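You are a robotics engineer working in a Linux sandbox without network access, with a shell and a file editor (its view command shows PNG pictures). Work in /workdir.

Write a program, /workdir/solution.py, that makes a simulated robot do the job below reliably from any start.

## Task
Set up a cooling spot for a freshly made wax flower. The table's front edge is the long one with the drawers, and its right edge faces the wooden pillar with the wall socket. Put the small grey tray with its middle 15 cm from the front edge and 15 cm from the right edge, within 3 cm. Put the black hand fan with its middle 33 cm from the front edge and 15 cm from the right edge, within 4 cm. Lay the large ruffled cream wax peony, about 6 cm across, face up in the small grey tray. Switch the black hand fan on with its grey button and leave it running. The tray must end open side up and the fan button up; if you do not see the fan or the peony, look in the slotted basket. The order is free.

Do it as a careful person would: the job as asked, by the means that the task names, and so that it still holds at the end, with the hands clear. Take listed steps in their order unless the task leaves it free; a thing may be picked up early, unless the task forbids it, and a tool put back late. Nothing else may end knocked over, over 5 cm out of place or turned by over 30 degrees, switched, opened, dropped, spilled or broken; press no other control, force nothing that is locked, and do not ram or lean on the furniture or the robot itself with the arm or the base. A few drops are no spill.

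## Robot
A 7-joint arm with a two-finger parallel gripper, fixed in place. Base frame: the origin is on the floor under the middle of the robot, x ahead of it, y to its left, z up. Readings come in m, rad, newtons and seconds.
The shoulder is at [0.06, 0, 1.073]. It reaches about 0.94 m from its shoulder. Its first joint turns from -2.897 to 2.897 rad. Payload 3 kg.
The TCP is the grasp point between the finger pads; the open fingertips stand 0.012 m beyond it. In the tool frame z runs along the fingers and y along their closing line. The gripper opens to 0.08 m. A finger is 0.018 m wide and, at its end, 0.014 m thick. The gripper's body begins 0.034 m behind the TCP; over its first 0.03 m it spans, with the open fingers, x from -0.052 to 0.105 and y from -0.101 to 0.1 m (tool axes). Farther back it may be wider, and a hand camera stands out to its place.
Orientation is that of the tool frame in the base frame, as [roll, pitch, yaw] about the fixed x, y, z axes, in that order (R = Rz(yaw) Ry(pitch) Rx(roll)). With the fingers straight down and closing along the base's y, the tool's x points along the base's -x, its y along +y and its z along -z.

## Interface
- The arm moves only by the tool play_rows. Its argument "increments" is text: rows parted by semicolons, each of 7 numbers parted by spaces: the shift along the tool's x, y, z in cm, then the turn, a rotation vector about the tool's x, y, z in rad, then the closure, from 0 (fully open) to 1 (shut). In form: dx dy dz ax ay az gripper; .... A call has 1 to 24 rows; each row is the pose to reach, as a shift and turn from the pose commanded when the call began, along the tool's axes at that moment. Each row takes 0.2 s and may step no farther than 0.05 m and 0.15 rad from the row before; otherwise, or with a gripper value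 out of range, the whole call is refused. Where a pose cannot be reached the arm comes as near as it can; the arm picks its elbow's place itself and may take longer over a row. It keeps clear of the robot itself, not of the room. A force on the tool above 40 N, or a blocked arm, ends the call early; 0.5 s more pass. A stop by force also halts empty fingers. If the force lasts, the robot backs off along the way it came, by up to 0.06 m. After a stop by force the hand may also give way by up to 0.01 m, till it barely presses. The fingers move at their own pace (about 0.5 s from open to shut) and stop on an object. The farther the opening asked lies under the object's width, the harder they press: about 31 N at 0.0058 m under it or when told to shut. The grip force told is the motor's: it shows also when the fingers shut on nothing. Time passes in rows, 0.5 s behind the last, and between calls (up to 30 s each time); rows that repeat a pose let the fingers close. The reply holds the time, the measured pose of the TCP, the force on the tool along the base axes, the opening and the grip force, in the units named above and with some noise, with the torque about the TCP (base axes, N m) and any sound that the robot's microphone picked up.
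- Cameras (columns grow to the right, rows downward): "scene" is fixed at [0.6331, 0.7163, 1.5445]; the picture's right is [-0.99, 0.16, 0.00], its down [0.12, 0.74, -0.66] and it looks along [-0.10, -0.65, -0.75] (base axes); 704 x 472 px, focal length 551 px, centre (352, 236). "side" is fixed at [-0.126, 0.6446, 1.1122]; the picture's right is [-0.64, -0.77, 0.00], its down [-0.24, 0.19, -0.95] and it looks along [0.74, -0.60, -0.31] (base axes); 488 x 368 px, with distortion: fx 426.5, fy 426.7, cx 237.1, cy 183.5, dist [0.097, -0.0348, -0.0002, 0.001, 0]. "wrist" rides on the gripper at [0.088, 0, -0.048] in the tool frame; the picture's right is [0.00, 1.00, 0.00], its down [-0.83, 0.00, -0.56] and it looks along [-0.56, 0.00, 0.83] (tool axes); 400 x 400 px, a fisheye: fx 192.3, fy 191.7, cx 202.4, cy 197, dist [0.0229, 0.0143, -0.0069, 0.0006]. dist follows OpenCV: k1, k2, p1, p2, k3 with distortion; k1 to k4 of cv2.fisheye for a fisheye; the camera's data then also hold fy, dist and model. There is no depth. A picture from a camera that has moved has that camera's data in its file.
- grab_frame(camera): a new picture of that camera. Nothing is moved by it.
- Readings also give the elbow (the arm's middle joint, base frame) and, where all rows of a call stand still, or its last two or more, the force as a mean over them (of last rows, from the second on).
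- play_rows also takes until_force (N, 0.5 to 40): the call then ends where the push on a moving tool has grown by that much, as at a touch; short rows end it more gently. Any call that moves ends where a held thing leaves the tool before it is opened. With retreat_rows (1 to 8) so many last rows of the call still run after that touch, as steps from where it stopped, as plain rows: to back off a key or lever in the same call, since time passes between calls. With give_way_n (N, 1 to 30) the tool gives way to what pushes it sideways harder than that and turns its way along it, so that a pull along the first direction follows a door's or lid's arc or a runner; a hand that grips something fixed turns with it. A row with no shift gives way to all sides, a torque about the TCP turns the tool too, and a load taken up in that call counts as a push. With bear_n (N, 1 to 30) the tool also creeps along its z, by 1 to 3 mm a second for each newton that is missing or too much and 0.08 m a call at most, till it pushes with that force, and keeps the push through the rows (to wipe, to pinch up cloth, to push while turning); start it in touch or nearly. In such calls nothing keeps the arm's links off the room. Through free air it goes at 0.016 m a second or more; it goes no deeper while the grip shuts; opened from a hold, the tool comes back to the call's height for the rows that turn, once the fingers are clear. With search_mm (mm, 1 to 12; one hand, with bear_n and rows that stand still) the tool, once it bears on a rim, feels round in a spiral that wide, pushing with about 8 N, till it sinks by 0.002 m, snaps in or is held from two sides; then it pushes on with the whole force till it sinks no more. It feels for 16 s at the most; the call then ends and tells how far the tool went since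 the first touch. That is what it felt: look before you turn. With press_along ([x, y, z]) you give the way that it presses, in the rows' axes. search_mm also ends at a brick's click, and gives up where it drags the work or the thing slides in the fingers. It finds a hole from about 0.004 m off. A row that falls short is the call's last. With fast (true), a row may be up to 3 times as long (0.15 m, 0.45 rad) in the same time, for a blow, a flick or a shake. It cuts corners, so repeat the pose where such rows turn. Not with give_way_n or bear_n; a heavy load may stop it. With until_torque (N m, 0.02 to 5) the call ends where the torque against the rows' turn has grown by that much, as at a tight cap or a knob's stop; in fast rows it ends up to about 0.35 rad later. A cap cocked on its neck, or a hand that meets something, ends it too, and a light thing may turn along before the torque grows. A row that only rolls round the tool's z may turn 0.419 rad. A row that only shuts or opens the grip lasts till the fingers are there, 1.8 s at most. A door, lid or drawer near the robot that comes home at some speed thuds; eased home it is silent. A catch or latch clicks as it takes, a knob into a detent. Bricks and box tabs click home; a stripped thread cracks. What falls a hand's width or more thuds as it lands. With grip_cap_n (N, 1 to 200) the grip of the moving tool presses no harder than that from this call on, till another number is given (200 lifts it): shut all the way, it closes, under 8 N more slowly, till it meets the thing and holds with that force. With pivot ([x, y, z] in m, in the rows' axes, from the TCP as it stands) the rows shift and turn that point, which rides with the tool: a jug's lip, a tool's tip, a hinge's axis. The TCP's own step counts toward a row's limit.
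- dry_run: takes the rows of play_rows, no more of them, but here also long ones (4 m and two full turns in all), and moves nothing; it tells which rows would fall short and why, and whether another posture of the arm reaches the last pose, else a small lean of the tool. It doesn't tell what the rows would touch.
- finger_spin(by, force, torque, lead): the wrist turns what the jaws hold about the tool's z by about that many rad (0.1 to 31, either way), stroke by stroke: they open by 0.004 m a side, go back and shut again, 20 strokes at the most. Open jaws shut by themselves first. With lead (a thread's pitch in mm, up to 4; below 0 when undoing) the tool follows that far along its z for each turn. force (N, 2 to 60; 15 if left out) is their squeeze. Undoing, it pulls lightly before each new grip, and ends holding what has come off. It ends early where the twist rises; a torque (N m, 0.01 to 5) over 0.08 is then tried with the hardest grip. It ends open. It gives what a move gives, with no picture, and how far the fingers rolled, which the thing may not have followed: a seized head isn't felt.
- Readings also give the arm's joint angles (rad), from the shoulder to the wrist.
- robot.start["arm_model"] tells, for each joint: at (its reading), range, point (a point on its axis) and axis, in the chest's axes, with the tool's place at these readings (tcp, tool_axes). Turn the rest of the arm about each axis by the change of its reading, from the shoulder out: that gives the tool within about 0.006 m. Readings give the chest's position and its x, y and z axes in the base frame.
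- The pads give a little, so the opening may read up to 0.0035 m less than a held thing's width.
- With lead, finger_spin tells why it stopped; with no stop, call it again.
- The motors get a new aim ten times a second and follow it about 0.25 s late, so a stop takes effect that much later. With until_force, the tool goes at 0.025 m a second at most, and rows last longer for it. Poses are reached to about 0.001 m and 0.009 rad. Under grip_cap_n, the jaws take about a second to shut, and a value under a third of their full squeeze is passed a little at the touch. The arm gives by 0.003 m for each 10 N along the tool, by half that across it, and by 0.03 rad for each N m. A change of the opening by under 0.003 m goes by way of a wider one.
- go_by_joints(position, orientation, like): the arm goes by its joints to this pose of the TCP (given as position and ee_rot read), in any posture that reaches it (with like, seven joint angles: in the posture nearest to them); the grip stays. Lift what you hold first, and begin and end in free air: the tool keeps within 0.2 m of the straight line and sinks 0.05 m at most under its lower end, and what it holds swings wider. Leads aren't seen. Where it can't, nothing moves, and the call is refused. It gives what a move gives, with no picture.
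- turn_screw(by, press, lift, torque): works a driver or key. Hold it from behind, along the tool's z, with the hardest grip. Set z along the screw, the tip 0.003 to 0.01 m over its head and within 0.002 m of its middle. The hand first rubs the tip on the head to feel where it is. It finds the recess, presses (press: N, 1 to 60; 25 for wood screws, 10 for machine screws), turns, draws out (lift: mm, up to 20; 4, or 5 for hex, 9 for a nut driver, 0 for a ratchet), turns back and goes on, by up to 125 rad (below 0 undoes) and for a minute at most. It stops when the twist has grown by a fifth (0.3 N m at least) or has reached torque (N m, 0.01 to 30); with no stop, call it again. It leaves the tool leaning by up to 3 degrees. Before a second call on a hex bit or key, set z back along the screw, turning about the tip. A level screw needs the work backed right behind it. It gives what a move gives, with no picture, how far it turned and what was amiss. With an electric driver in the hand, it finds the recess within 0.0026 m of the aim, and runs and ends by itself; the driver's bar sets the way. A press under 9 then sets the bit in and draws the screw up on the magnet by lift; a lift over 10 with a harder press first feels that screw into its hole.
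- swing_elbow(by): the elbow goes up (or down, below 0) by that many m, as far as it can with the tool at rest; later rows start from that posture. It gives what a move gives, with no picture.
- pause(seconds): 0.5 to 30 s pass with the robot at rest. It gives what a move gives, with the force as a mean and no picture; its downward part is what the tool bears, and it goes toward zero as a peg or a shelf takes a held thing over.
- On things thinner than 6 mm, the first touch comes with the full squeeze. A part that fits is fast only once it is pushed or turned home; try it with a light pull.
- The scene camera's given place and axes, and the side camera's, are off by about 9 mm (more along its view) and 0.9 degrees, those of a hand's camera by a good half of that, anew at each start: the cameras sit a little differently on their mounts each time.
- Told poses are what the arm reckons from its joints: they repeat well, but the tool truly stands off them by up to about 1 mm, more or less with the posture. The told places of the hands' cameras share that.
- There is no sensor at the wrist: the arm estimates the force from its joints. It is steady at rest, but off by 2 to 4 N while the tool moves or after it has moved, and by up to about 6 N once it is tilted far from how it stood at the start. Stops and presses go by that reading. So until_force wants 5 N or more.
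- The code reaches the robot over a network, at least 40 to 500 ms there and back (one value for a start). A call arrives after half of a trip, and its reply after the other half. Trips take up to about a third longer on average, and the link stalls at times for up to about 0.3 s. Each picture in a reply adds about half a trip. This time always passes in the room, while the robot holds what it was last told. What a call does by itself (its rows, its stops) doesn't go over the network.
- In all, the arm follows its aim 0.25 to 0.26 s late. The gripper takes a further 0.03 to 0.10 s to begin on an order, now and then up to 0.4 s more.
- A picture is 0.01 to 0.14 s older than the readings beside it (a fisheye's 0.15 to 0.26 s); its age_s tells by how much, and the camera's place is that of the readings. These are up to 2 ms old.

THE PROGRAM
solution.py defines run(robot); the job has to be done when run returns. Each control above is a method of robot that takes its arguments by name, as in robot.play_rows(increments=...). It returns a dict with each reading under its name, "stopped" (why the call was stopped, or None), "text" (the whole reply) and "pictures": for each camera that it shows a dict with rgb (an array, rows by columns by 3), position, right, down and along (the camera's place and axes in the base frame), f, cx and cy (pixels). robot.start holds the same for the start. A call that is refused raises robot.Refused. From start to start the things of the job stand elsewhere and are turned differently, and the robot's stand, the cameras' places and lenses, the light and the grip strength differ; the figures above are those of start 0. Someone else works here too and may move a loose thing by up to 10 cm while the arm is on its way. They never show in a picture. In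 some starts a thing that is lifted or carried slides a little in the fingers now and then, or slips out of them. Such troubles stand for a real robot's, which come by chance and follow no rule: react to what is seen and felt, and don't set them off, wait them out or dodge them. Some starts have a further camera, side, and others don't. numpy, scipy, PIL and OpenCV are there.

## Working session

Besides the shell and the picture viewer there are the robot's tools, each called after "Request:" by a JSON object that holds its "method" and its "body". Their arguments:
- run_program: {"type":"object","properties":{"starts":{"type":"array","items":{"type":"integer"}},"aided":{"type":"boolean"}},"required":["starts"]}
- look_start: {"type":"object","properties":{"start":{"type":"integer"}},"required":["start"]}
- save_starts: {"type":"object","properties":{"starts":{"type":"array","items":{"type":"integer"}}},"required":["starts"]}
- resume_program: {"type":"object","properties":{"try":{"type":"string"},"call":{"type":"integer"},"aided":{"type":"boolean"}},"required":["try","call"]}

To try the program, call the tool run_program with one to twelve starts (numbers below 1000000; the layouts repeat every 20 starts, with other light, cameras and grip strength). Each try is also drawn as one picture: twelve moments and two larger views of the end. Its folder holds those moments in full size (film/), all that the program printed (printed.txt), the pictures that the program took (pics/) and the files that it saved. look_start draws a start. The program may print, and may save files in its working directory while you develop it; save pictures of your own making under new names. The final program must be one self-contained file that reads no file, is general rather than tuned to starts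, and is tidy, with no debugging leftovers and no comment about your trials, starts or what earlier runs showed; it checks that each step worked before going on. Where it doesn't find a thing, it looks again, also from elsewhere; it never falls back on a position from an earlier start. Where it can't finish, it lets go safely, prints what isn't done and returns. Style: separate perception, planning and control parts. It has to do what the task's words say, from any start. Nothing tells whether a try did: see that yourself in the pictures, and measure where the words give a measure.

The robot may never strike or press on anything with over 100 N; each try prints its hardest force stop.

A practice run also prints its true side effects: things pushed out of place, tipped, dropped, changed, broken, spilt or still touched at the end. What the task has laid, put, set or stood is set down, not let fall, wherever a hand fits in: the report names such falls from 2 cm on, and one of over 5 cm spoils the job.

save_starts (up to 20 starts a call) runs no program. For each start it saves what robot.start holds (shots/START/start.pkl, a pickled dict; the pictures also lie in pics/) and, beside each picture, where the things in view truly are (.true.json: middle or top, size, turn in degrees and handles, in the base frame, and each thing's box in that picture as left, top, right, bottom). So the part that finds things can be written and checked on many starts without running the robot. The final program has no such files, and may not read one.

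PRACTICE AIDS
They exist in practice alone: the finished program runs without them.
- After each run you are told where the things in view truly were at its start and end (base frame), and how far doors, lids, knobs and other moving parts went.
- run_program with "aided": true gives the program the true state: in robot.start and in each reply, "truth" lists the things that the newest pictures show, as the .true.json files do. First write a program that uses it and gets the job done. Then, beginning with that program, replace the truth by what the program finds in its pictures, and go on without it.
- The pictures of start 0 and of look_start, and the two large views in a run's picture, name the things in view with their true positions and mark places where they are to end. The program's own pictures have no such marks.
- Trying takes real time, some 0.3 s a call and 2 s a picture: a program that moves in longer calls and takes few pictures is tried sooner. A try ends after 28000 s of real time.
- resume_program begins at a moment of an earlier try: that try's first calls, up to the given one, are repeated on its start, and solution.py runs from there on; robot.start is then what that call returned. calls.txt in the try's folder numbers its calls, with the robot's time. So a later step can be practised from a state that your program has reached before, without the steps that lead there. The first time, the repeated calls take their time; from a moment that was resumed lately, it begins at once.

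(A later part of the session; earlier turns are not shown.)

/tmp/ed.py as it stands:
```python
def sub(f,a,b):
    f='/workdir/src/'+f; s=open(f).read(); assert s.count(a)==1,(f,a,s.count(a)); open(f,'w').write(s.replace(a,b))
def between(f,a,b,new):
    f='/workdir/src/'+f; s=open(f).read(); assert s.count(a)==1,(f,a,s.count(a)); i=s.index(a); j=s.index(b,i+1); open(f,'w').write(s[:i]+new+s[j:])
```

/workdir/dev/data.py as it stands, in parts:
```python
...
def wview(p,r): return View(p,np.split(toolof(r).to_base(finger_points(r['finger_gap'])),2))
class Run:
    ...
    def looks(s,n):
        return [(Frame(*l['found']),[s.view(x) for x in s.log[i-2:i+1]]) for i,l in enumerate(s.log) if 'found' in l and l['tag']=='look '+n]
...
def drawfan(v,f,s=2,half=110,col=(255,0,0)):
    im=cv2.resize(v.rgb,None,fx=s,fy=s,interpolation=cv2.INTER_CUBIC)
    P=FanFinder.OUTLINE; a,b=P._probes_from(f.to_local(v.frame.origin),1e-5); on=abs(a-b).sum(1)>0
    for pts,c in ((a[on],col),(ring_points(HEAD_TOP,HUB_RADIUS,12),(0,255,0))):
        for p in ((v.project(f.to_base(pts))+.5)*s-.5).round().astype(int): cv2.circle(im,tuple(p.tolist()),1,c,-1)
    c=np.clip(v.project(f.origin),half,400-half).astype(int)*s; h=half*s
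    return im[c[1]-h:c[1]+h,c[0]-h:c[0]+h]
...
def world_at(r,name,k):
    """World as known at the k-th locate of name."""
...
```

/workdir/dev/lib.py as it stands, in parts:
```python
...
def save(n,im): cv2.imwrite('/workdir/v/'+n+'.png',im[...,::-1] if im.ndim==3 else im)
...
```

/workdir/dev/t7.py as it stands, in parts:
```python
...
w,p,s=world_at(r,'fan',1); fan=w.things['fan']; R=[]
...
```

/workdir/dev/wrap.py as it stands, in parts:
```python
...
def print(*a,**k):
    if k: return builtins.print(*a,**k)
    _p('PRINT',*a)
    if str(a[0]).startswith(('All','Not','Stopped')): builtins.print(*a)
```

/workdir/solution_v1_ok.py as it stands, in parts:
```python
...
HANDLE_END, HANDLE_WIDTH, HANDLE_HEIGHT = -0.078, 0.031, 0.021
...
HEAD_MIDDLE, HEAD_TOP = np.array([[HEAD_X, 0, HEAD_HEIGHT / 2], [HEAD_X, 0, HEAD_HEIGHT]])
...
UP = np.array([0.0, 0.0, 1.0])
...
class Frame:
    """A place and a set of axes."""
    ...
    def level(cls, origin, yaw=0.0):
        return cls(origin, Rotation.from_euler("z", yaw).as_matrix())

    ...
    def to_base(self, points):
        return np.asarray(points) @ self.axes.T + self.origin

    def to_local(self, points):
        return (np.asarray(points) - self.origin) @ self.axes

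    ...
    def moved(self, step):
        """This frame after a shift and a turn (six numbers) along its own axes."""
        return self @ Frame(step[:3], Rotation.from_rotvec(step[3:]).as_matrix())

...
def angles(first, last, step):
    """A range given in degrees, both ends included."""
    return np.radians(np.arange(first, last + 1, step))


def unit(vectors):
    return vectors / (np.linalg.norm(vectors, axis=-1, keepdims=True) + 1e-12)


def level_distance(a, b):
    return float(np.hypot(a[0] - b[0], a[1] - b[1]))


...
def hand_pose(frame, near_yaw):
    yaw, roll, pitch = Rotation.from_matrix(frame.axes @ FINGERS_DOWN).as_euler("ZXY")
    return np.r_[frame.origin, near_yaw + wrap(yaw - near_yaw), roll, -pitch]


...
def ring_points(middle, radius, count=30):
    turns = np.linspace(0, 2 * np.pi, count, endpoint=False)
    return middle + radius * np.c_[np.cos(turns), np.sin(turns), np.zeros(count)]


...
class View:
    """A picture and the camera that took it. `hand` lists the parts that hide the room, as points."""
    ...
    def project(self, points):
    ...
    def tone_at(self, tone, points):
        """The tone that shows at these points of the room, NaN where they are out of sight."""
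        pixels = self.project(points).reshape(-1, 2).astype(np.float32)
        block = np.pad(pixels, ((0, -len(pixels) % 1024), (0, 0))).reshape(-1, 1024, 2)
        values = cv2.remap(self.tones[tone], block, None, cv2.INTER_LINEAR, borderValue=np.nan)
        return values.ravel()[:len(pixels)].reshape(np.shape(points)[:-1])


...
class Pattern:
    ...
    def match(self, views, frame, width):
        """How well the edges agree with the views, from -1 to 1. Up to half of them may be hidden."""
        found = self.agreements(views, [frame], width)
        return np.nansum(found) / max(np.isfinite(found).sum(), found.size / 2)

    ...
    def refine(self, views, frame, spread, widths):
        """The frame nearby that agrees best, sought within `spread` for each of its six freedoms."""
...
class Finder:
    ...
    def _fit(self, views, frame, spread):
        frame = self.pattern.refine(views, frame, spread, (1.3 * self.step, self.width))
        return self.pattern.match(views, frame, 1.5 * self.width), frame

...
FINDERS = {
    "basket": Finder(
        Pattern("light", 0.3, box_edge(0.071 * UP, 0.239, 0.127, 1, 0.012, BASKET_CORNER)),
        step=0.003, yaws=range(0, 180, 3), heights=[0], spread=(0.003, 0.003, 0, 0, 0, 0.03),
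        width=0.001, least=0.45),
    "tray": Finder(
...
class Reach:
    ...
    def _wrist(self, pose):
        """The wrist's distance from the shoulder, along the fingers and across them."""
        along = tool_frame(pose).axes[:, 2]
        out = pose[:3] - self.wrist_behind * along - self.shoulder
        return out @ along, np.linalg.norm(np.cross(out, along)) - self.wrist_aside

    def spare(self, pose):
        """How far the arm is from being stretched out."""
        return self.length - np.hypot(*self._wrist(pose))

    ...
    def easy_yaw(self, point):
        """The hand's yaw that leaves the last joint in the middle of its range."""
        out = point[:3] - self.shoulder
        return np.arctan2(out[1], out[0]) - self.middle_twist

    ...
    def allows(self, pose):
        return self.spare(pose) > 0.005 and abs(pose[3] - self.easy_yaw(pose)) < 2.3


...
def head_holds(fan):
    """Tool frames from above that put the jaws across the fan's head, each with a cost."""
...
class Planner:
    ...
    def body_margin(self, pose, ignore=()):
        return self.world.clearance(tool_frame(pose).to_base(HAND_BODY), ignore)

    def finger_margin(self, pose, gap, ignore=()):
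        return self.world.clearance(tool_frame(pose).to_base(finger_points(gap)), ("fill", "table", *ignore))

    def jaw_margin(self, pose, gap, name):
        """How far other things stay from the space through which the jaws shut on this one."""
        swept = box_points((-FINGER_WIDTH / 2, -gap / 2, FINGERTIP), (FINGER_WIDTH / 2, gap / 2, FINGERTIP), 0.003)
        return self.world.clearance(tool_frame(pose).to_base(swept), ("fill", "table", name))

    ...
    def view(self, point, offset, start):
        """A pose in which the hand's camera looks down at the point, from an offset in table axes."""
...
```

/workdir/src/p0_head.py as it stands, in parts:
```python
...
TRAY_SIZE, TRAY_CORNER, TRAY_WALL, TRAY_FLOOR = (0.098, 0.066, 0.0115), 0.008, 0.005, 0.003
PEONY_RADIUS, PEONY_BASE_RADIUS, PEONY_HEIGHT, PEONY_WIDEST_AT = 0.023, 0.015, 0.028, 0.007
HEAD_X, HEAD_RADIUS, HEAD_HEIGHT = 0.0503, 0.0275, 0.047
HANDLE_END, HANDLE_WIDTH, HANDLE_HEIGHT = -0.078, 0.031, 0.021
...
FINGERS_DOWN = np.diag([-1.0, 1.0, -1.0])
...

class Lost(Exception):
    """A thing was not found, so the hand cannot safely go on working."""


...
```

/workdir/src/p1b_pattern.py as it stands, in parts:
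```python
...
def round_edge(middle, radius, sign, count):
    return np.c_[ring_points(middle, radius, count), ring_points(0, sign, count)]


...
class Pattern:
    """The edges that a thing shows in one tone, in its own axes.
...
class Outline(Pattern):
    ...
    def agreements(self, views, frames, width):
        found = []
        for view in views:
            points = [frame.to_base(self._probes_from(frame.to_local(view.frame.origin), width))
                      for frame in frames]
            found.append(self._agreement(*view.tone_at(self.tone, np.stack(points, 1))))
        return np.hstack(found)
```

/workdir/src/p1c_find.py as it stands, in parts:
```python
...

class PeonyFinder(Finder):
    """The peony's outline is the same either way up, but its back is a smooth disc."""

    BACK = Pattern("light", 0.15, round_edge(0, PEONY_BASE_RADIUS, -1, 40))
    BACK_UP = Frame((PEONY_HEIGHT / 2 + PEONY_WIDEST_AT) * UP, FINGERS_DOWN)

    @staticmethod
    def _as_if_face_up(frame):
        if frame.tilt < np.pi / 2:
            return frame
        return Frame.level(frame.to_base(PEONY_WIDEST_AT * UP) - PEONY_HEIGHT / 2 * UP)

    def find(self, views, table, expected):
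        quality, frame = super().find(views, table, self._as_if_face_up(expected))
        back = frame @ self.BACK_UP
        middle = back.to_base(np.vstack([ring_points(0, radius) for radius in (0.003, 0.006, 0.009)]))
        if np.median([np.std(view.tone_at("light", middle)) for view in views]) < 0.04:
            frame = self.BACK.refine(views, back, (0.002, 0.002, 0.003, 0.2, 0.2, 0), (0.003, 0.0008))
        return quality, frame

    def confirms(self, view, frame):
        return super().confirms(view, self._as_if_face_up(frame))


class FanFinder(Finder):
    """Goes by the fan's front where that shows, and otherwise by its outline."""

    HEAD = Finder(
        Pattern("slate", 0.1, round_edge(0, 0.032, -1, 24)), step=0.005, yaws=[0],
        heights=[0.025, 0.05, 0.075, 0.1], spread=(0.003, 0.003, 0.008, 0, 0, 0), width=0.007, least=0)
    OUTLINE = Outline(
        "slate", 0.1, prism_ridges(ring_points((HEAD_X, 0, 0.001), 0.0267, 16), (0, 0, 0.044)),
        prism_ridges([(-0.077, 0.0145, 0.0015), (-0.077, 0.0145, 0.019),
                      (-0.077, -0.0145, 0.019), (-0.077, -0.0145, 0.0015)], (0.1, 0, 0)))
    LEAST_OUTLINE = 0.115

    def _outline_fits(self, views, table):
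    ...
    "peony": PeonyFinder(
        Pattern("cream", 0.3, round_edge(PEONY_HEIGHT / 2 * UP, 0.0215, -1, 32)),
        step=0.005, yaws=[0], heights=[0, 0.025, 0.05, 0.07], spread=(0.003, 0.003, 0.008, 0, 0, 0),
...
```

```bash
cd /workdir/dev && cat > t9.py <<'E'
from data import *
import json
def pv(d,k):
    j=json.load(open(f'/workdir/runs/{d}/pics/{k:03d}_wrist.json')); j['rgb']=cv2.imread(f'/workdir/runs/{d}/pics/{k:03d}_wrist.png')[...,::-1]; return View(j)
if __name__=='__main__':
    ims=[]
    for k in (208,212,215,231,235,238,254,257,261,300,303,306,405,408,411,424):
        v=pv('017_start1002',k)
        c=v.project(np.array([0.753,0.242,0.825] if k<420 else [0.43,0.31,0.8])); c=np.clip(c,45,355).astype(int)
        ims.append(cv2.resize(v.rgb[c[1]-45:c[1]+45,c[0]-45:c[0]+45],None,fx=2,fy=2,interpolation=cv2.INTER_CUBIC))
    ims+= [ims[0]*0]*2
    save('a',np.vstack([np.hstack(ims[i:i+6]) for i in (0,6,12)]))
E
python3 t9.py; cd ../runs; grep "TRUTH peony" */out.txt | awk '$NF>20' | cut -c1-120
```

```text
009_start1/out.txt:TRUTH peony [0.403, 0.727, 0.826] -> [0.165, 0.609, 0.773] -116.0 166
009_start1/out.txt:TRUTH peony [0.165, 0.609, 0.773] -> [0.09, 0.525, 0.788] -55.0 160
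009_start1/out.txt:TRUTH peony [0.09, 0.525, 0.788] -> [0.093, 0.525, 0.777] -56.0 166
009_start1/out.txt:TRUTH peony [0.093, 0.525, 0.777] -> [0.077, 0.507, 0.777] -31.0 172
009_start1/out.txt:TRUTH peony [0.077, 0.507, 0.777] -> [0.084, 0.509, 0.785] -51.0 173
009_start1/out.txt:TRUTH peony [0.084, 0.509, 0.785] -> [0.084, 0.51, 0.777] -51.0 172
010_start1/out.txt:TRUTH peony [0.165, 0.609, 0.773] -> [0.131, 0.65, 0.773] -145.0 166
010_start1/out.txt:TRUTH peony [0.131, 0.65, 0.773] -> [0.087, 0.695, 0.773] 61.0 166
011_start22/out.txt:TRUTH peony [0.8, 0.229, 0.826] -> [0.732, 0.241, 0.832] -84.0 65
011_start22/out.txt:TRUTH peony [0.732, 0.241, 0.832] -> [0.432, 0.305, 0.812] -6.0 57
011_start22/out.txt:TRUTH peony [0.432, 0.305, 0.812] -> [0.431, 0.415, 0.881] 18.0 72
011_start22/out.txt:TRUTH peony [0.431, 0.415, 0.881] -> [0.372, 0.379, 0.889] 18.0 58
011_start22/out.txt:TRUTH peony [0.372, 0.379, 0.889] -> [0.431, 0.34, 0.919] 16.0 45
011_start23/out.txt:TRUTH peony [0.799, 0.179, 0.826] -> [0.572, 0.227, 0.781] -49.0 48
011_start23/out.txt:TRUTH peony [0.572, 0.227, 0.781] -> [0.429, 0.255, 0.796] 44.0 43
011_start26/out.txt:TRUTH peony [0.799, 0.179, 0.826] -> [0.606, 0.177, 0.773] 34.0 166
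011_start29/out.txt:TRUTH peony [0.431, 0.205, 0.794] -> [0.431, 0.31, 0.866] 5.0 52
011_start29/out.txt:TRUTH peony [0.431, 0.31, 0.866] -> [0.371, 0.278, 0.871] 7.0 38
011_start29/out.txt:TRUTH peony [0.371, 0.278, 0.871] -> [0.432, 0.243, 0.901] 8.0 24
012_start42/out.txt:TRUTH peony [0.43, 0.308, 0.795] -> [0.429, 0.413, 0.869] -30.0 29
012_start43/out.txt:TRUTH peony [0.8, 0.179, 0.826] -> [0.692, 0.209, 0.773] -165.0 166
012_start43/out.txt:TRUTH peony [0.692, 0.209, 0.773] -> [0.59, 0.215, 0.777] -117.0 125
012_start43/out.txt:TRUTH peony [0.59, 0.215, 0.777] -> [0.434, 0.255, 0.795] -82.0 125
012_start43/out.txt:TRUTH peony [0.434, 0.255, 0.795] -> [0.435, 0.254, 0.781] -82.0 125
012_start43/out.txt:TRUTH peony [0.435, 0.254, 0.781] -> [0.434, 0.257, 0.792] -59.0 125
012_start43/out.txt:TRUTH peony [0.434, 0.257, 0.792] -> [0.435, 0.257, 0.781] -59.0 125
012_start43/out.txt:TRUTH peony [0.435, 0.257, 0.781] -> [0.434, 0.255, 0.793] -83.0 124
012_start43/out.txt:TRUTH peony [0.434, 0.255, 0.793] -> [0.435, 0.255, 0.781] -84.0 125
012_start43/out.txt:TRUTH peony [0.435, 0.255, 0.781] -> [0.432, 0.256, 0.793] -104.0 125
012_start43/out.txt:TRUTH peony [0.432, 0.256, 0.793] -> [0.432, 0.256, 0.781] -104.0 125
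012_start43/out.txt:TRUTH peony [0.432, 0.256, 0.781] -> [0.434, 0.258, 0.792] -81.0 125
012_start43/out.txt:TRUTH peony [0.434, 0.258, 0.792] -> [0.435, 0.257, 0.781] -82.0 125
012_start43/out.txt:TRUTH peony [0.435, 0.257, 0.781] -> [0.433, 0.256, 0.793] -102.0 125
012_start43/out.txt:TRUTH peony [0.433, 0.256, 0.793] -> [0.433, 0.356, 0.856] -84.0 137
012_start43/out.txt:TRUTH peony [0.433, 0.356, 0.856] -> [0.426, 0.352, 0.773] -82.0 166
012_start44/out.txt:TRUTH peony [0.8, 0.129, 0.826] -> [0.735, 0.152, 0.831] -83.0 57
012_start47/out.txt:TRUTH peony [0.797, 0.146, 0.826] -> [0.582, 0.178, 0.78] -65.0 45
016_start41/out.txt:TRUTH peony [0.403, 0.727, 0.826] -> [0.369, 0.712, 0.824] -15.0 48
016_start48/out.txt:TRUTH peony [0.862, 0.191, 0.826] -> [0.701, 0.238, 0.773] -161.0 166
016_start53/out.txt:TRUTH peony [0.849, 0.179, 0.826] -> [0.781, 0.208, 0.834] -67.0 61
016_start61/out.txt:TRUTH peony [0.403, 0.727, 0.826] -> [0.346, 0.69, 0.832] -38.0 62
018_start1002/out.txt:TRUTH peony [0.799, 0.229, 0.826] -> [0.753, 0.242, 0.825] -93.0 86
```

View /workdir/v/a.png

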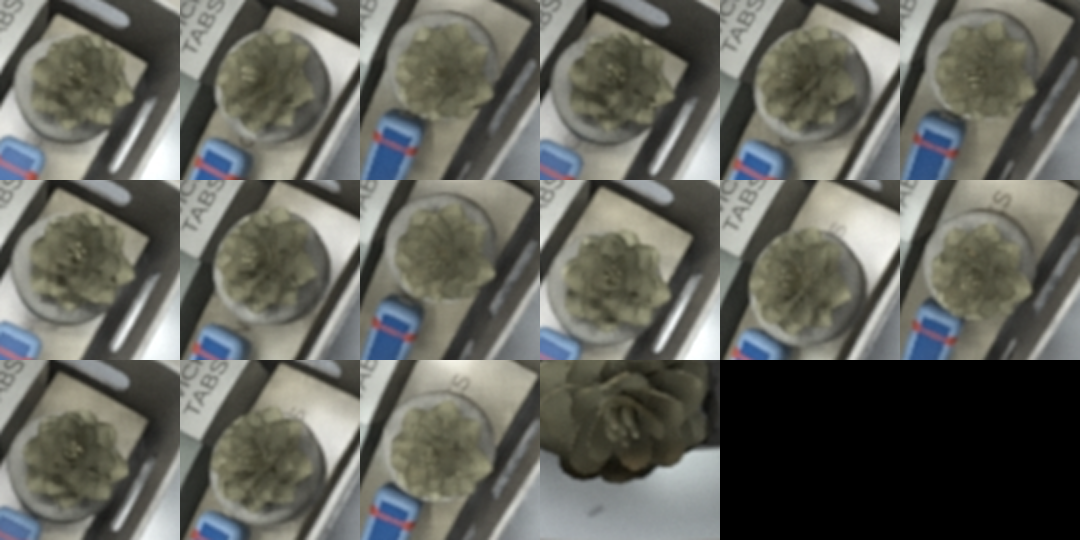

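```bash
cd /workdir/dev && cat > mkpeony.py <<'E'
from data import *
D=[]
for d in sorted(glob.glob('/workdir/runs/0*/log.pkl')):
    n=d.split('/')[-2]
    if int(n[:3])<9: continue
    r=Run(n,cal=False); L=r.log; i=0; seen=[]
    while i<len(L):
        if L[i]['tag']=='look peony' and i+2<len(L) and all(l['tag']=='look peony' for l in L[i:i+3]):
            t=L[i+2]['T'].get('peony'); 
            if t:
                p=np.array(L[i+2]['pictures']['wrist']['position']); key=(tuple(t['centre']),t['tilt'])
                if level_distance(p,t['centre'])<0.1 and seen.count(key)<(2 if t['tilt']>20 else 1):
                    seen.append(key); D.append(dict(run=n,i=i,t=t,log=[{k:l[k] for k in('pictures','reading','tag')} for l in L[i:i+3]],err=L[i+2].get('err',r.err) if not r.err.any() else r.err,table=(r.table.origin,r.table.axes)))
            i+=3
        else: i+=1
pickle.dump(D,open('peony.pkl','wb'))
print(len(D),sorted(d['t']['tilt'] for d in D))
E
python3 mkpeony.py
```

```text
110 [0, 0, 0, 0, 0, 0, 0, 0, 0, 0, 0, 0, 0, 0, 0, 0, 0, 0, 0, 0, 0, 0, 0, 0, 0, 0, 0, 0, 0, 0, 0, 0, 0, 0, 0, 0, 0, 0, 0, 0, 0, 0, 0, 0, 0, 0, 0, 0, 0, 0, 0, 0, 0, 0, 0, 0, 0, 0, 0, 0, 0, 0, 0, 0, 0, 7, 7, 8, 10, 10, 10, 10, 45, 48, 48, 48, 57, 57, 61, 61, 62, 62, 65, 65, 86, 86, 125, 125, 125, 125, 125, 125, 166, 166, 166, 166, 166, 166, 166, 166, 166, 166, 166, 166, 166, 166, 166, 172, 172, 172]
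```

```bash
cd /workdir/dev && cat > pe.py <<'E'
from data import *
from scipy.spatial import ConvexHull
D=pickle.load(open('peony.pkl','rb'))
def views(d):
    V=[]
    for l in d['log']:
        v=wview(l['pictures']['wrist'],l['reading']); v.frame=v.told.moved(d['err']); V.append(v)
    return V
def crop(v,c,img=None,s=3,h=34):
    p=np.clip(v.project(np.array(c)),h,400-h).astype(int); im=v.rgb if img is None else img
    return cv2.resize(im[p[1]-h:p[1]+h,p[0]-h:p[0]+h],None,fx=s,fy=s,interpolation=cv2.INTER_CUBIC),p-h
if __name__=='__main__':
    seen=set(); rows=[]
    for d in D:
        k=(d['run'],d['t']['tilt'])
        if 20<k[1]<160 and (k not in seen):
            seen.add(k); V=views(d); ims=[crop(v,d['t']['centre'],s=2,h=38)[0] for v in V]
            t=(np.nan_to_num(V[2].tones['cream'])*1000).astype(np.uint8); ims.append(crop(V[2],d['t']['centre'],np.dstack([t]*3),s=2,h=38)[0])
            im=np.hstack(ims); cv2.putText(im,str(k[1]),(2,14),0,.5,(255,0,0),2); rows.append(im)
    if len(rows)%2: rows.append(rows[0]*0)
    save('a',np.vstack([np.hstack(rows[i:i+2]) for i in range(0,len(rows),2)]))
E
python3 pe.py
```

```text
(no output)
```

View /workdir/v/a.png

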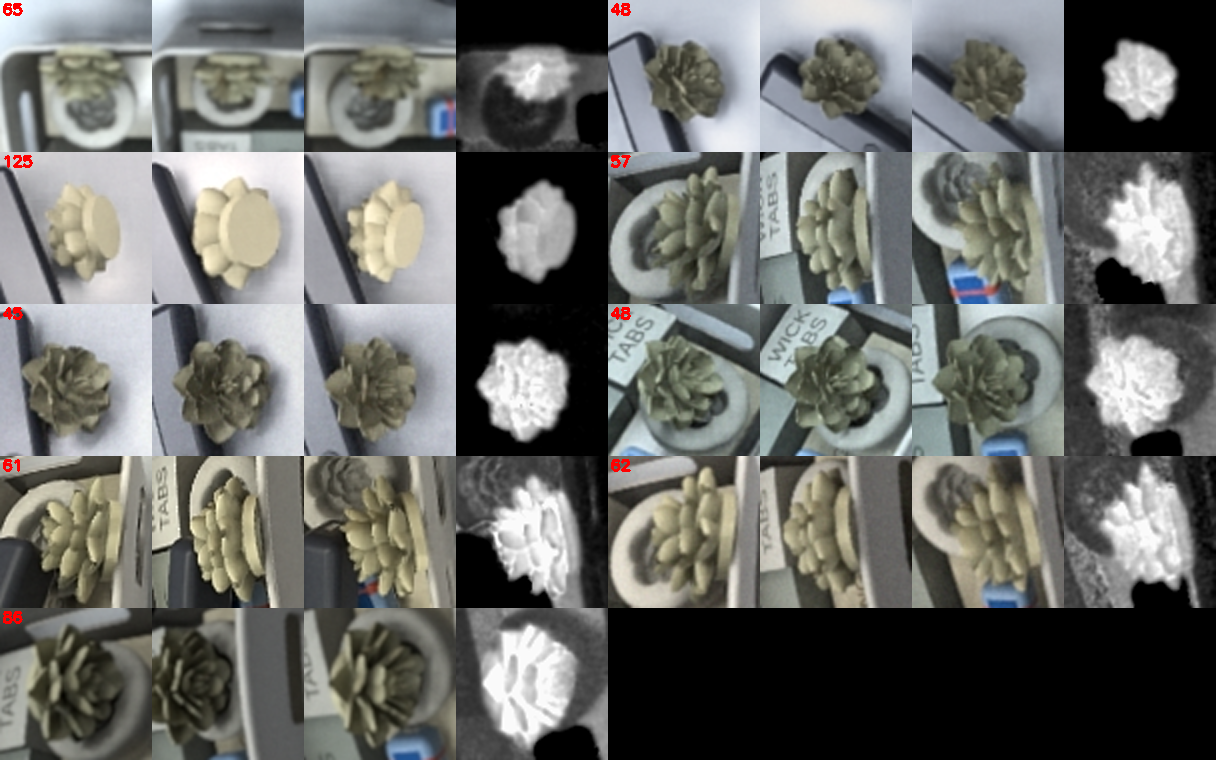

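```bash
cd /workdir/dev && cat > pe2.py <<'E'
from pe import *
import sys
class Lens(Outline):
    def __init__(s,tone,contrast,radii,count):
        s.tone,s.contrast,s.radii,s.ring=tone,contrast,np.array(radii),ring_points(0,1,count)
    def _probes_from(s,eye,width):
        along=unit(eye/s.radii); across=unit(np.cross(along,UP+1e-6))
        rim=s.ring@[across,np.cross(along,across),along]
        out=width*unit(rim/s.radii)
        return rim*s.radii-out,rim*s.radii+out
L=Lens('cream',0.3,(0.0215,0.0215,0.0135),32)
F=FINDERS['peony']
def fit(d):
    V=views(d); c=np.array(d['t']['centre'])
    m0,f0=F._fit(V,Frame.level(c-[0.003,-0.002,0.014]),F.spread)
    mid=f0@Frame.level(0.014*UP); fits=[]
    for a in angles(0,270,90):
        g=mid.moved(np.r_[0,0,0,0.7*np.cos(a),0.7*np.sin(a),0])
        f=L.refine(V,g,(0.002,0.002,0.004,0.3,0.3,0),(0.005,0.003)); fits.append((L.match(V,f,0.006),f))
    m,f=max(fits,key=score)
    return V,c,m0,mid,m,f
if __name__=='__main__':
    out=[]
    for d in sorted(D,key=lambda d:d['t']['tilt']):
        V,c,m0,mid,m,f=fit(d); out.append((d['t']['tilt'],m0,m,np.degrees(f.tilt),*(mid.origin-c)*1000,*(f.origin-c)*1000))
        if 20<d['t']['tilt']<160: print(d['run'],d['t']['tilt'],'%.2f %.2f tilt %.0f'%(m0,m,np.degrees(f.tilt)),(mid.origin-c)*1000,(f.origin-c)*1000)
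    o=np.array(out); np.set_printoptions(precision=2)
    for s in (o[:,0]<20,o[:,0]>160): print(np.percentile(np.c_[o[s],o[s,2]-o[s,1]],[0,10,50,90,100],axis=0))
E
time python3 pe2.py
```

```text
012_start47 45 0.41 0.41 tilt 43 [4.3 3.3 1.4] [ 3.7  2.8 -1.1]
011_start23 48 0.40 0.41 tilt 50 [ 1.8  0.7 -1. ] [ 1.1  0.9 -2.8]
016_start41 48 0.33 0.34 tilt 45 [1.2 3.6 0.9] [ 0.6  2.7 -0.7]
016_start41 48 0.32 0.34 tilt 42 [ 1.8  4.  -0.6] [ 1.1  2.8 -0.4]
012_start44 57 0.31 0.35 tilt 133 [-1.6  0.2  0.7] [-4.6  0.6  1.5]
012_start44 57 0.33 0.35 tilt 49 [-2.7  0.7 -4.2] [-3.2  0.7 -0.4]
016_start53 61 0.33 0.35 tilt 138 [ 0.3  1.8 -0.1] [-1.8  1.7  1.3]
016_start53 61 0.34 0.35 tilt 54 [-0.7  2.8 -3. ] [-1.   1.9  0.5]
016_start61 62 0.27 0.32 tilt 44 [-0.4 -0.6  0.1] [-1.9 -3.6  1.3]
016_start61 62 0.31 0.35 tilt 51 [-2.5 -2.4 -5.4] [-2.5 -2.5 -1.7]
011_start22 65 0.25 0.32 tilt 56 [ 1.8  2.8 -7.9] [-2.2  2.8 -2.3]
011_start22 65 0.28 0.34 tilt 54 [  1.3  -0.5 -13.1] [-3.3  3.8  2.5]
018_start1002 86 0.33 0.35 tilt 82 [ 1.4 -0.2  4.8] [ 1.8 -0.6 -0.4]
018_start1002 86 0.24 0.31 tilt 78 [ 5.4 -0.8 -8.1] [ 2.8 -0.9 -3.7]
012_start43 125 0.37 0.38 tilt 44 [-2.1  0.8  0.3] [-1.1  0.9  2.5]
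012_start43 125 0.36 0.37 tilt 46 [-3.3 -0.3  2.6] [-4.  -0.7  2.9]
012_start43 125 0.36 0.37 tilt 45 [-2.5 -1.4  0.8] [-3.2 -2.   1.8]
012_start43 125 0.36 0.37 tilt 47 [-2.8 -1.2  2.1] [-3.6 -1.5  2.9]
012_start43 125 0.36 0.37 tilt 46 [-2.9 -0.1  3.1] [-3.8 -0.4  3.7]
012_start43 125 0.36 0.37 tilt 46 [-3.1 -0.2  1.8] [-3.8 -0.6  2.5]
[[ 0.    0.3   0.31  0.47 -3.48 -2.05 -6.48 -2.93 -2.27 -4.85 -0.  ]
 [ 0.    0.33  0.33  2.13 -1.67 -0.35 -2.6  -1.46 -0.53 -3.66 -0.  ]
 [ 0.    0.4   0.4   3.97 -0.29  1.05 -1.09 -0.25  1.19 -2.56  0.  ]
 [ 0.    0.42  0.42  9.7   1.13  2.23  0.15  1.31  2.24 -1.69  0.  ]
 [10.    0.43  0.43 15.46  1.75  2.91  2.79  1.9   3.03 -0.92  0.01]]
[[166.     0.32   0.34   3.49  -3.6   -1.47   2.67  -3.32  -1.28   2.7   -0.  ]
 [166.     0.34   0.35   5.12  -2.49  -0.86   5.33  -1.77  -0.74   4.14   0.  ]
 [166.     0.35   0.36  11.59  -0.64   0.43   6.5   -0.66   0.57   4.73   0.  ]
 [172.     0.37   0.37  18.27   0.48   2.32   9.26   0.4    2.21   7.24   0.01]
 [172.     0.38   0.38  28.26   0.67   2.33  11.19   1.32   2.3    8.69   0.02]]
real	2m27.397s
user	2m26.810s
sys	0m0.602s
```

```bash
cd /workdir && cat dev/ed.py dev/resume.py; grep -n -B6 "met something" runs/016_start48/out.txt | cut -c1-215 | sed 's/\[[-0-9., ]*, [-0-9.]*, [-0-9.]*, [-0-9.]*, [-0-9.]*\]//' | head -40
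```

```text
def sub(f,a,b):
    f='/workdir/src/'+f; s=open(f).read(); assert s.count(a)==1,(f,a,s.count(a)); open(f,'w').write(s.replace(a,b))
def between(f,a,b,new):
    f='/workdir/src/'+f; s=open(f).read(); assert s.count(a)==1,(f,a,s.count(a)); i=s.index(a); j=s.index(b,i+1); open(f,'w').write(s[:i]+new+s[j:])

# dev: when resuming in the middle, rise first
_run2=run
def run(robot):
    a=Arm(robot); print(repr(robot.dry_run(increments="0 0 -1 0 0 0 0").get('would fall short','NOKEY')), 'arm_model' in robot.start)
    a.move(shifted(a.pose,max(0.01,1.03-a.pose[2])*UP)); a.set_gap(0.08)
    st=dict(robot.start); st.update(a.reading); st['pictures']=robot.grab_frame(camera='scene')['pictures']
    if 'arm_model' not in st: st['arm_model']=pickle.load(open('/workdir/shots/0/start.pkl','rb'))['arm_model']
    robot.start=st
    _run2(robot)
261-  445.2 [0.7   0.242 0.86  0.527 0.    0.524] err [-0.5 -0.  -0.8] [1.2, 0.6, 0.8] 0.0619 0.1   
262-== still_there peony
263-   fit 1 0.31 moved 5.4
264-  446.9 [0.7   0.242 0.82  0.527 0.    0.524] err [ 0.1  0.6 -0.1] [0.2, 1.8, 1.5] 0.0619 0.1   
265-  451.9 [0.714 0.217 0.809 0.527 0.    0.524] err [ 0.1 -0.5 -0.1] [1.1, 1.5, 1.5] 0.0619 0.0   
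266-  455.7 [0.712 0.221 0.785 0.527 0.    0.524] err [ 0.2 -0.3 15.5] [0.6, 0.3, 2.8] 0.0619 0.1   stopped in row 15: the force on the tool changed by as much as w
267:PRINT place_peony: the fingers met something on their way to the peony
--
282-  484.8 [0.7   0.242 0.86  0.527 0.    0.524] err [-0.  -0.  -0.2] [0.7, 3.1, 0.9] 0.0619 0.0   
283-== still_there peony
284-   fit 1 0.32 moved 4.3
285-  486.5 [0.7   0.242 0.82  0.527 0.    0.524] err [-0.  -0.1 -0.2] [2.1, 1.2, -0.4] 0.0619 0.0   
286-  491.3 [0.714 0.218 0.809 0.527 0.    0.524] err [-0.1  0.3  0.2] [0.8, -0.7, 2.0] 0.0619 0.0   
287-  494.9 [0.71  0.224 0.785 0.527 0.    0.524] err [ 0.1  0.3 14.1] [0.9, 0.1, 3.3] 0.0619 0.1   stopped in row 14: the force on the tool changed by as much as wa
288:PRINT place_peony: the fingers met something on their way to the peony
--
303-  524.1 [0.7   0.242 0.86  0.527 0.    0.524] err [-0.1 -0.7  0. ] [1.2, 1.0, 1.8] 0.0619 0.0   
304-== still_there peony
305-   fit 1 0.31 moved 3.7
306-  525.9 [0.7   0.242 0.82  0.527 0.    0.524] err [ 0.4  0.2 -0.1] [0.3, 0.5, 1.5] 0.0619 0.1   
307-  530.7 [0.714 0.218 0.809 0.527 0.    0.524] err [-0.7  0.3 -0.2] [0.3, 0.9, 0.0] 0.0619 0.1   
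308-  534.5 [0.711 0.224 0.785 0.527 0.    0.524] err [ 0.   0.4 14.1] [0.8, 2.0, 2.6] 0.0619 0.3   stopped in row 15: the force on the tool changed by as much as was
309:PRINT place_peony: the fingers met something on their way to the peony
--
324-  563.7 [0.7   0.242 0.86  0.527 0.    0.524] err [ 0.1 -0.4  0.2] [0.2, 0.7, 1.7] 0.0619 0.0   
325-== still_there peony
326-   fit 1 0.32 moved 4.4
327-  565.4 [0.7   0.242 0.82  0.527 0.    0.524] err [-0.   0.5  0.5] [-0.1, 1.2, 1.7] 0.0619 0.0   
328-  570.2 [0.714 0.217 0.809 0.527 0.    0.524] err [-0.  -0.3 -0.1] [-0.5, 1.5, 2.1] 0.0619 0.2   
329-  574.1 [0.711 0.223 0.785 0.527 0.    0.524] err [ 0.3  0.9 14.2] [1.4, 2.0, 2.3] 0.0619 0.3   stopped in row 15: the force on the tool changed by as much as was
330:PRINT place_peony: the fingers met something on their way to the peony
```

```bash
cd /workdir/dev && cat t7.py; cat > t10.py <<'E'
from data import *
np.set_printoptions(precision=1)
ims=[]
for n,k in (('016_start53',2),('016_start54',2)):
    r=Run(n); w,P,pose0=world_at(r,'fan',k); fan=w.things['fan']
    print(n,'head',w.table.to_local(fan.to_base(HEAD_MIDDLE))*1000,'end',w.table.to_local(fan.to_base((HANDLE_END,0,0.01)))*1000,'axis',fan.axes[:,2]@w.table.axes,'basket',w.table.to_local(w.things['basket'].origin)*1000)
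    rows=[]
    for (cost,tool),gap in itertools.product(head_holds(fan),(0.066,)):
        pose=hand_pose(tool,P.reach.easy_yaw(tool.origin))
        b=P.body_margin(pose); f=P.finger_margin(pose,gap); f2=P.finger_margin(pose,gap,['fan']); j=P.jaw_margin(pose,gap,'fan')
        rows.append((min(b,f,j+.002,P.reach.spare(pose)-0.002)*1000,b*1000,f*1000,f2*1000,j*1000,P.reach.spare(pose)*1000,P.reach.allows(pose),*np.degrees(pose[3:]),fan.to_local(tool.origin)[2]*1000))
    print(np.array(sorted(rows,reverse=True)[:5]))
    f,V=r.looks('fan')[k]; ims+=[drawfan(v,f,2,100) for v in V[::2]]
save('a',cv2.resize(np.hstack(ims),None,fx=.75,fy=.75,interpolation=cv2.INTER_AREA))
E
python3 t10.py
```

```text
from data import *
r=Run('012_start46')
w,p,s=world_at(r,'fan',1); fan=w.things['fan']; R=[]
for c,tool in head_holds(fan):
    pose=hand_pose(tool,p.reach.easy_yaw(tool.origin)); gap=0.066
    if not p.reach.allows(pose): continue
    rise = unit(UP - tool.axes[2, 1] * tool.axes[:, 1])
    m=[p.body_margin(pose)]
    if m[0]<-0.005: continue
    m+=[min(p.finger_margin(shifted(pose, back * rise), gap,[ig]) for back in (0, 0.012, 0.024)) for ig in ('fan','basket')]+[p.jaw_margin(pose,gap,'fan')]
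    R.append((min(m),np.array(m)*1000,pose[3:]*57,fan.to_local(pose[:3])*1000))
R.sort(key=score,reverse=True)
for x in R[:8]: print(*x[1:])
print(w.table.to_local(fan.to_base([HEAD_TOP,[HANDLE_END,0,0.01]]))*1000)
016_start53 head [523.8 217.6  76.8] end [475.6  98.9  61.8] axis [ 1.  -0.3 -0. ] basket [500.3 154.    0. ]
[[  1.1   1.2   3.4   6.7   8.6   3.1   0.  -15.9   7.   23.4  40.9]
 [  0.2   3.8   0.2  11.7  13.1   2.3   0.  -15.9   7.   19.4  32.4]
 [ -1.   -1.    2.3   6.7   9.   10.1   1.  -15.9   7.   27.4  40.5]
 [ -1.    0.1  -1.   11.8  13.6   7.2   1.  -16.3  17.   15.3  36.8]
 [ -1.    1.5  -1.   11.6  13.5  10.    1.  -15.9   7.   23.4  31.9]]
016_start54 head [532.  206.4  75.8] end [449.2 110.3  52.4] axis [ 0.8 -0.6 -0.1] basket [500.7 154.4   0. ]
[[ -4.5  -4.5  -2.   -2.   -0.2  -0.1   0.  146.6   9.1 -58.5  28.8]
 [ -5.   -5.   -2.2  -2.2  -0.6  -2.8   0.  146.6   9.1 -54.5  29.1]
 [ -5.1  -2.9  -5.1  -2.5   1.8  11.3   1.  145.9  -0.9 -54.5  29.1]
 [ -5.2  -5.2  -3.5  -2.7   2.1   9.8   1.  145.9  -0.9 -50.5  29.3]
 [ -5.9  -5.9  -5.3  -5.3  -1.6  -1.9   0.  146.6   9.1 -58.5  32.8]]
```

View /workdir/v/a.png

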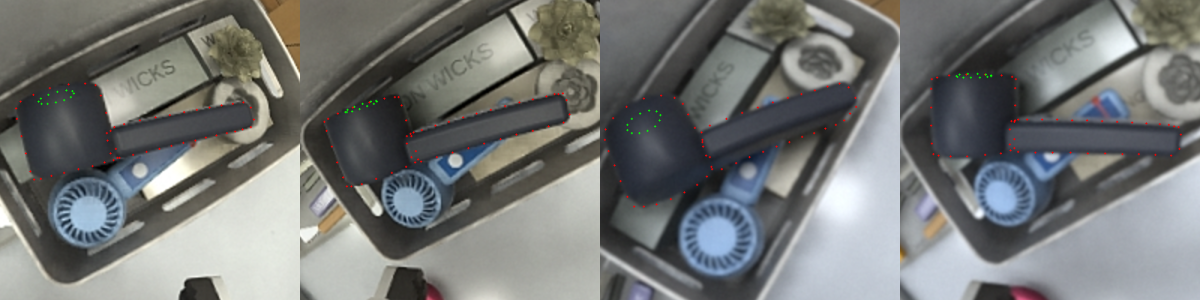

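```bash
cd /workdir && cp -r src src_v1 && cd dev && cat > e1.py <<'E'
from ed import *
sub('p0_head.py','''class Lost(Exception):''','''class NoWay(Trouble):
    """No pose or route was found that the arm reaches and that keeps clear of the room."""


class Lost(Exception):''')
sub('p0_head.py','''PEONY_RADIUS, PEONY_BASE_RADIUS, PEONY_HEIGHT, PEONY_WIDEST_AT = 0.023, 0.015, 0.028, 0.007
''','''PEONY_RADIUS, PEONY_BASE_RADIUS, PEONY_HEIGHT = 0.023, 0.015, 0.028
PEONY_WIDEST_AT, PEONY_MIDDLE_AT = 0.007, 0.0115
''')
sub('p1b_pattern.py','''        return np.hstack(found)
''','''        return np.hstack(found)


class Spheroid(Outline):
    """The outline of a flattened ball round the origin. A search goes by its widest ring."""

    def __init__(self, tone, contrast, radius, half_height):
        Pattern.__init__(self, tone, contrast, round_edge(0, radius, -1, 32))
        self.radii = np.array([radius, radius, half_height])

    def _probes_from(self, eye, width):
        along = unit(eye / self.radii)
        across = unit(np.cross(along, UP))
        rim = self.rising @ [across, np.cross(along, across), along]
        outward = width * unit(rim / self.radii)
        return rim * self.radii - outward, rim * self.radii + outward
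''')
between('p1c_find.py','class PeonyFinder','class FanFinder','''class PeonyFinder(Finder):
    """The peony's outline gives its middle and its axis. Its back is told by being a smooth disc."""

    BACK = Pattern("light", 0.15, round_edge(0, PEONY_BASE_RADIUS, -1, 40))
    FACE_UP, BACK_UP = Frame.level(-PEONY_MIDDLE_AT * UP), Frame(0.009 * UP, FINGERS_DOWN)

    @staticmethod
    def _level_middle(frame):
        return Frame.level(frame.to_base(PEONY_MIDDLE_AT * UP))

    def _tilted_fit(self, views, level):
        spread = (0.002, 0.002, 0.004, 0.3, 0.3, 0)
        fits = [self._fit(views, level.moved(np.r_[0, 0, 0, turn]), spread) for turn in ring_points(0, 0.7, 4)]
        match, middle = max(fits, key=score)
        return match, middle if middle.tilt < np.pi / 2 else middle @ Frame(np.zeros(3), FINGERS_DOWN)

    @staticmethod
    def _roughness(views, back):
        disc = back.to_base(np.vstack([ring_points(0, radius) for radius in (0.003, 0.006, 0.009)]))
        return np.median([np.std(view.tone_at("light", disc)) for view in views])

    def find(self, views, table, expected):
        _, level = super().find(views, table, self._level_middle(expected))
        match, middle = self._tilted_fit(views, level)
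        if self._roughness(views, middle @ self.BACK_UP) < 0.04:
            spread = (0.002, 0.002, 0.003, 0.2, 0.2, 0)
            frame = self.BACK.refine(views, middle @ self.BACK_UP, spread, (0.003, 0.0008))
        else:
            frame = (middle if middle.tilt > 0.45 else level) @ self.FACE_UP
        return match / self.least, frame

    def confirms(self, view, frame):
        return super().confirms(view, self._level_middle(frame))


''')
between('p1c_find.py','''        Pattern("cream", 0.3''','}','''        Spheroid("cream", 0.3, 0.0215, 0.0145),
        step=0.005, yaws=[0], heights=[0.015, 0.04, 0.065, 0.085], spread=(0.003, 0.003, 0.008, 0, 0, 0),
        width=0.004, least=0.27),
''')
E
python3 e1.py; cat > pe3.py <<'E'
from pe import *
from multiprocessing import Pool
F=FINDERS['peony']
_r=PeonyFinder._roughness; R=[0]
def rr(views,back):
    disc = back.to_base(np.vstack([ring_points(0, radius) for radius in (0.003, 0.006, 0.009)]))
    R[0]=sorted(np.std(view.tone_at("light", disc)) for view in views); return _r(views,back)
PeonyFinder._roughness=staticmethod(rr)
def one(d):
    cv2.setNumThreads(1)
    V=views(d); c=np.array(d['t']['centre'])
    q,f=F.find(V,Frame(*d['table']),Frame.level(c-[0.003,-0.002,0.014]))
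    return (d['t']['tilt'],q,np.degrees(f.tilt),*(f.to_base(0.014*UP)-c)*1000,*np.array(R[0])*100),(f.origin,f.axes)
if __name__=='__main__':
    D.sort(key=lambda d:d['t']['tilt'])
    with Pool(2) as p: res=p.map(one,D)
    pickle.dump([r[1] for r in res],open('pe3.pkl','wb'))
    o=np.array([r[0] for r in res]); np.set_printoptions(precision=2)
    print(o[(o[:,0]>20)&(o[:,0]<160)])
    for s in (o[:,0]<20,o[:,0]>160): print(np.percentile(o[s],[0,10,50,90,100],axis=0))
E
time OMP_NUM_THREADS=1 OPENBLAS_NUM_THREADS=1 python3 pe3.py
```

```text
[[ 45.     1.54   0.     4.6    3.15   1.99  13.98  14.87  18.68]
 [ 48.     1.51  55.06  -0.78   1.36  -1.87  14.4   16.52  21.55]
 [ 48.     1.25  46.3    0.3    1.68  -0.05  19.3   19.4   21.25]
 [ 48.     1.24  45.82   1.13   1.13   2.22  17.68  17.96  21.18]
 [ 57.     1.31  50.11  -2.61   0.94   2.85   9.63  13.85  14.11]
 [ 57.     1.29  57.    -1.63   0.37   2.66  12.75  14.57  18.82]
 [ 61.     1.3   51.57  -0.19   1.85   1.99  10.68  11.57  17.34]
 [ 61.     1.31  51.1    0.89   2.15   1.18  10.96  12.75  13.97]
 [ 62.     1.21  52.65  -0.86  -1.36   2.22   5.59  11.16  11.84]
 [ 62.     1.29  62.91  -1.28  -0.83  -1.02   7.94  11.93  18.16]
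 [ 65.     1.31  35.82  56.78 358.17 -50.53   0.9     nan   1.44]
 [ 65.     1.25  73.39  -0.6    3.13   0.87   7.21   8.34  16.72]
 [ 86.     1.3   89.86  -1.07   0.14   0.34  15.28  19.2   24.73]
 [ 86.     1.14  84.02   0.78  -1.13  -2.17   9.16  14.51  25.49]
 [125.     1.4   49.85   0.3    0.6    3.75   6.61   9.92   9.99]
 [125.     1.38 136.8   -1.96  -0.1   -1.08   0.8    1.41   1.96]
 [125.     1.38 136.94  -1.91  -0.43  -2.03   0.84   0.85   1.78]
 [125.     1.38 137.35  -1.67  -0.77  -1.86   1.12   1.23   1.68]
 [125.     1.36 137.15  -1.5    0.04  -1.53   0.43   1.1    1.16]
 [125.     1.38 137.25  -1.96   0.06  -1.79   0.74   1.3    1.88]]
[[ 0.    1.14  0.   -2.77 -2.08 -5.74  6.12  7.3   8.83]
 [ 0.    1.23  0.   -1.37 -0.49 -1.79  7.02  8.41 10.84]
 [ 0.    1.47  0.   -0.2   1.16 -0.63  8.32 10.58 12.63]
 [ 0.    1.57  0.    1.4   2.24  0.43 11.16 14.05 16.5 ]
 [10.    1.6   0.    2.22  2.9   1.24 21.04 26.19 29.25]]
[[166.     1.28 162.43  -2.13  -0.38  -2.8    0.2    0.36   0.51]
 [166.     1.29 163.32  -1.68   0.04  -0.17   0.33   0.39   0.54]
 [166.     1.32 167.79  -0.57   0.87   0.72   0.44   0.62   1.04]
 [172.     1.38 173.38   1.4    2.99   2.09   1.35   1.4    2.26]
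 [172.     1.39 177.28   1.91   3.04   2.28   2.29   2.76   3.2 ]]
real	2m17.173s
user	4m23.191s
sys	0m0.622s
```

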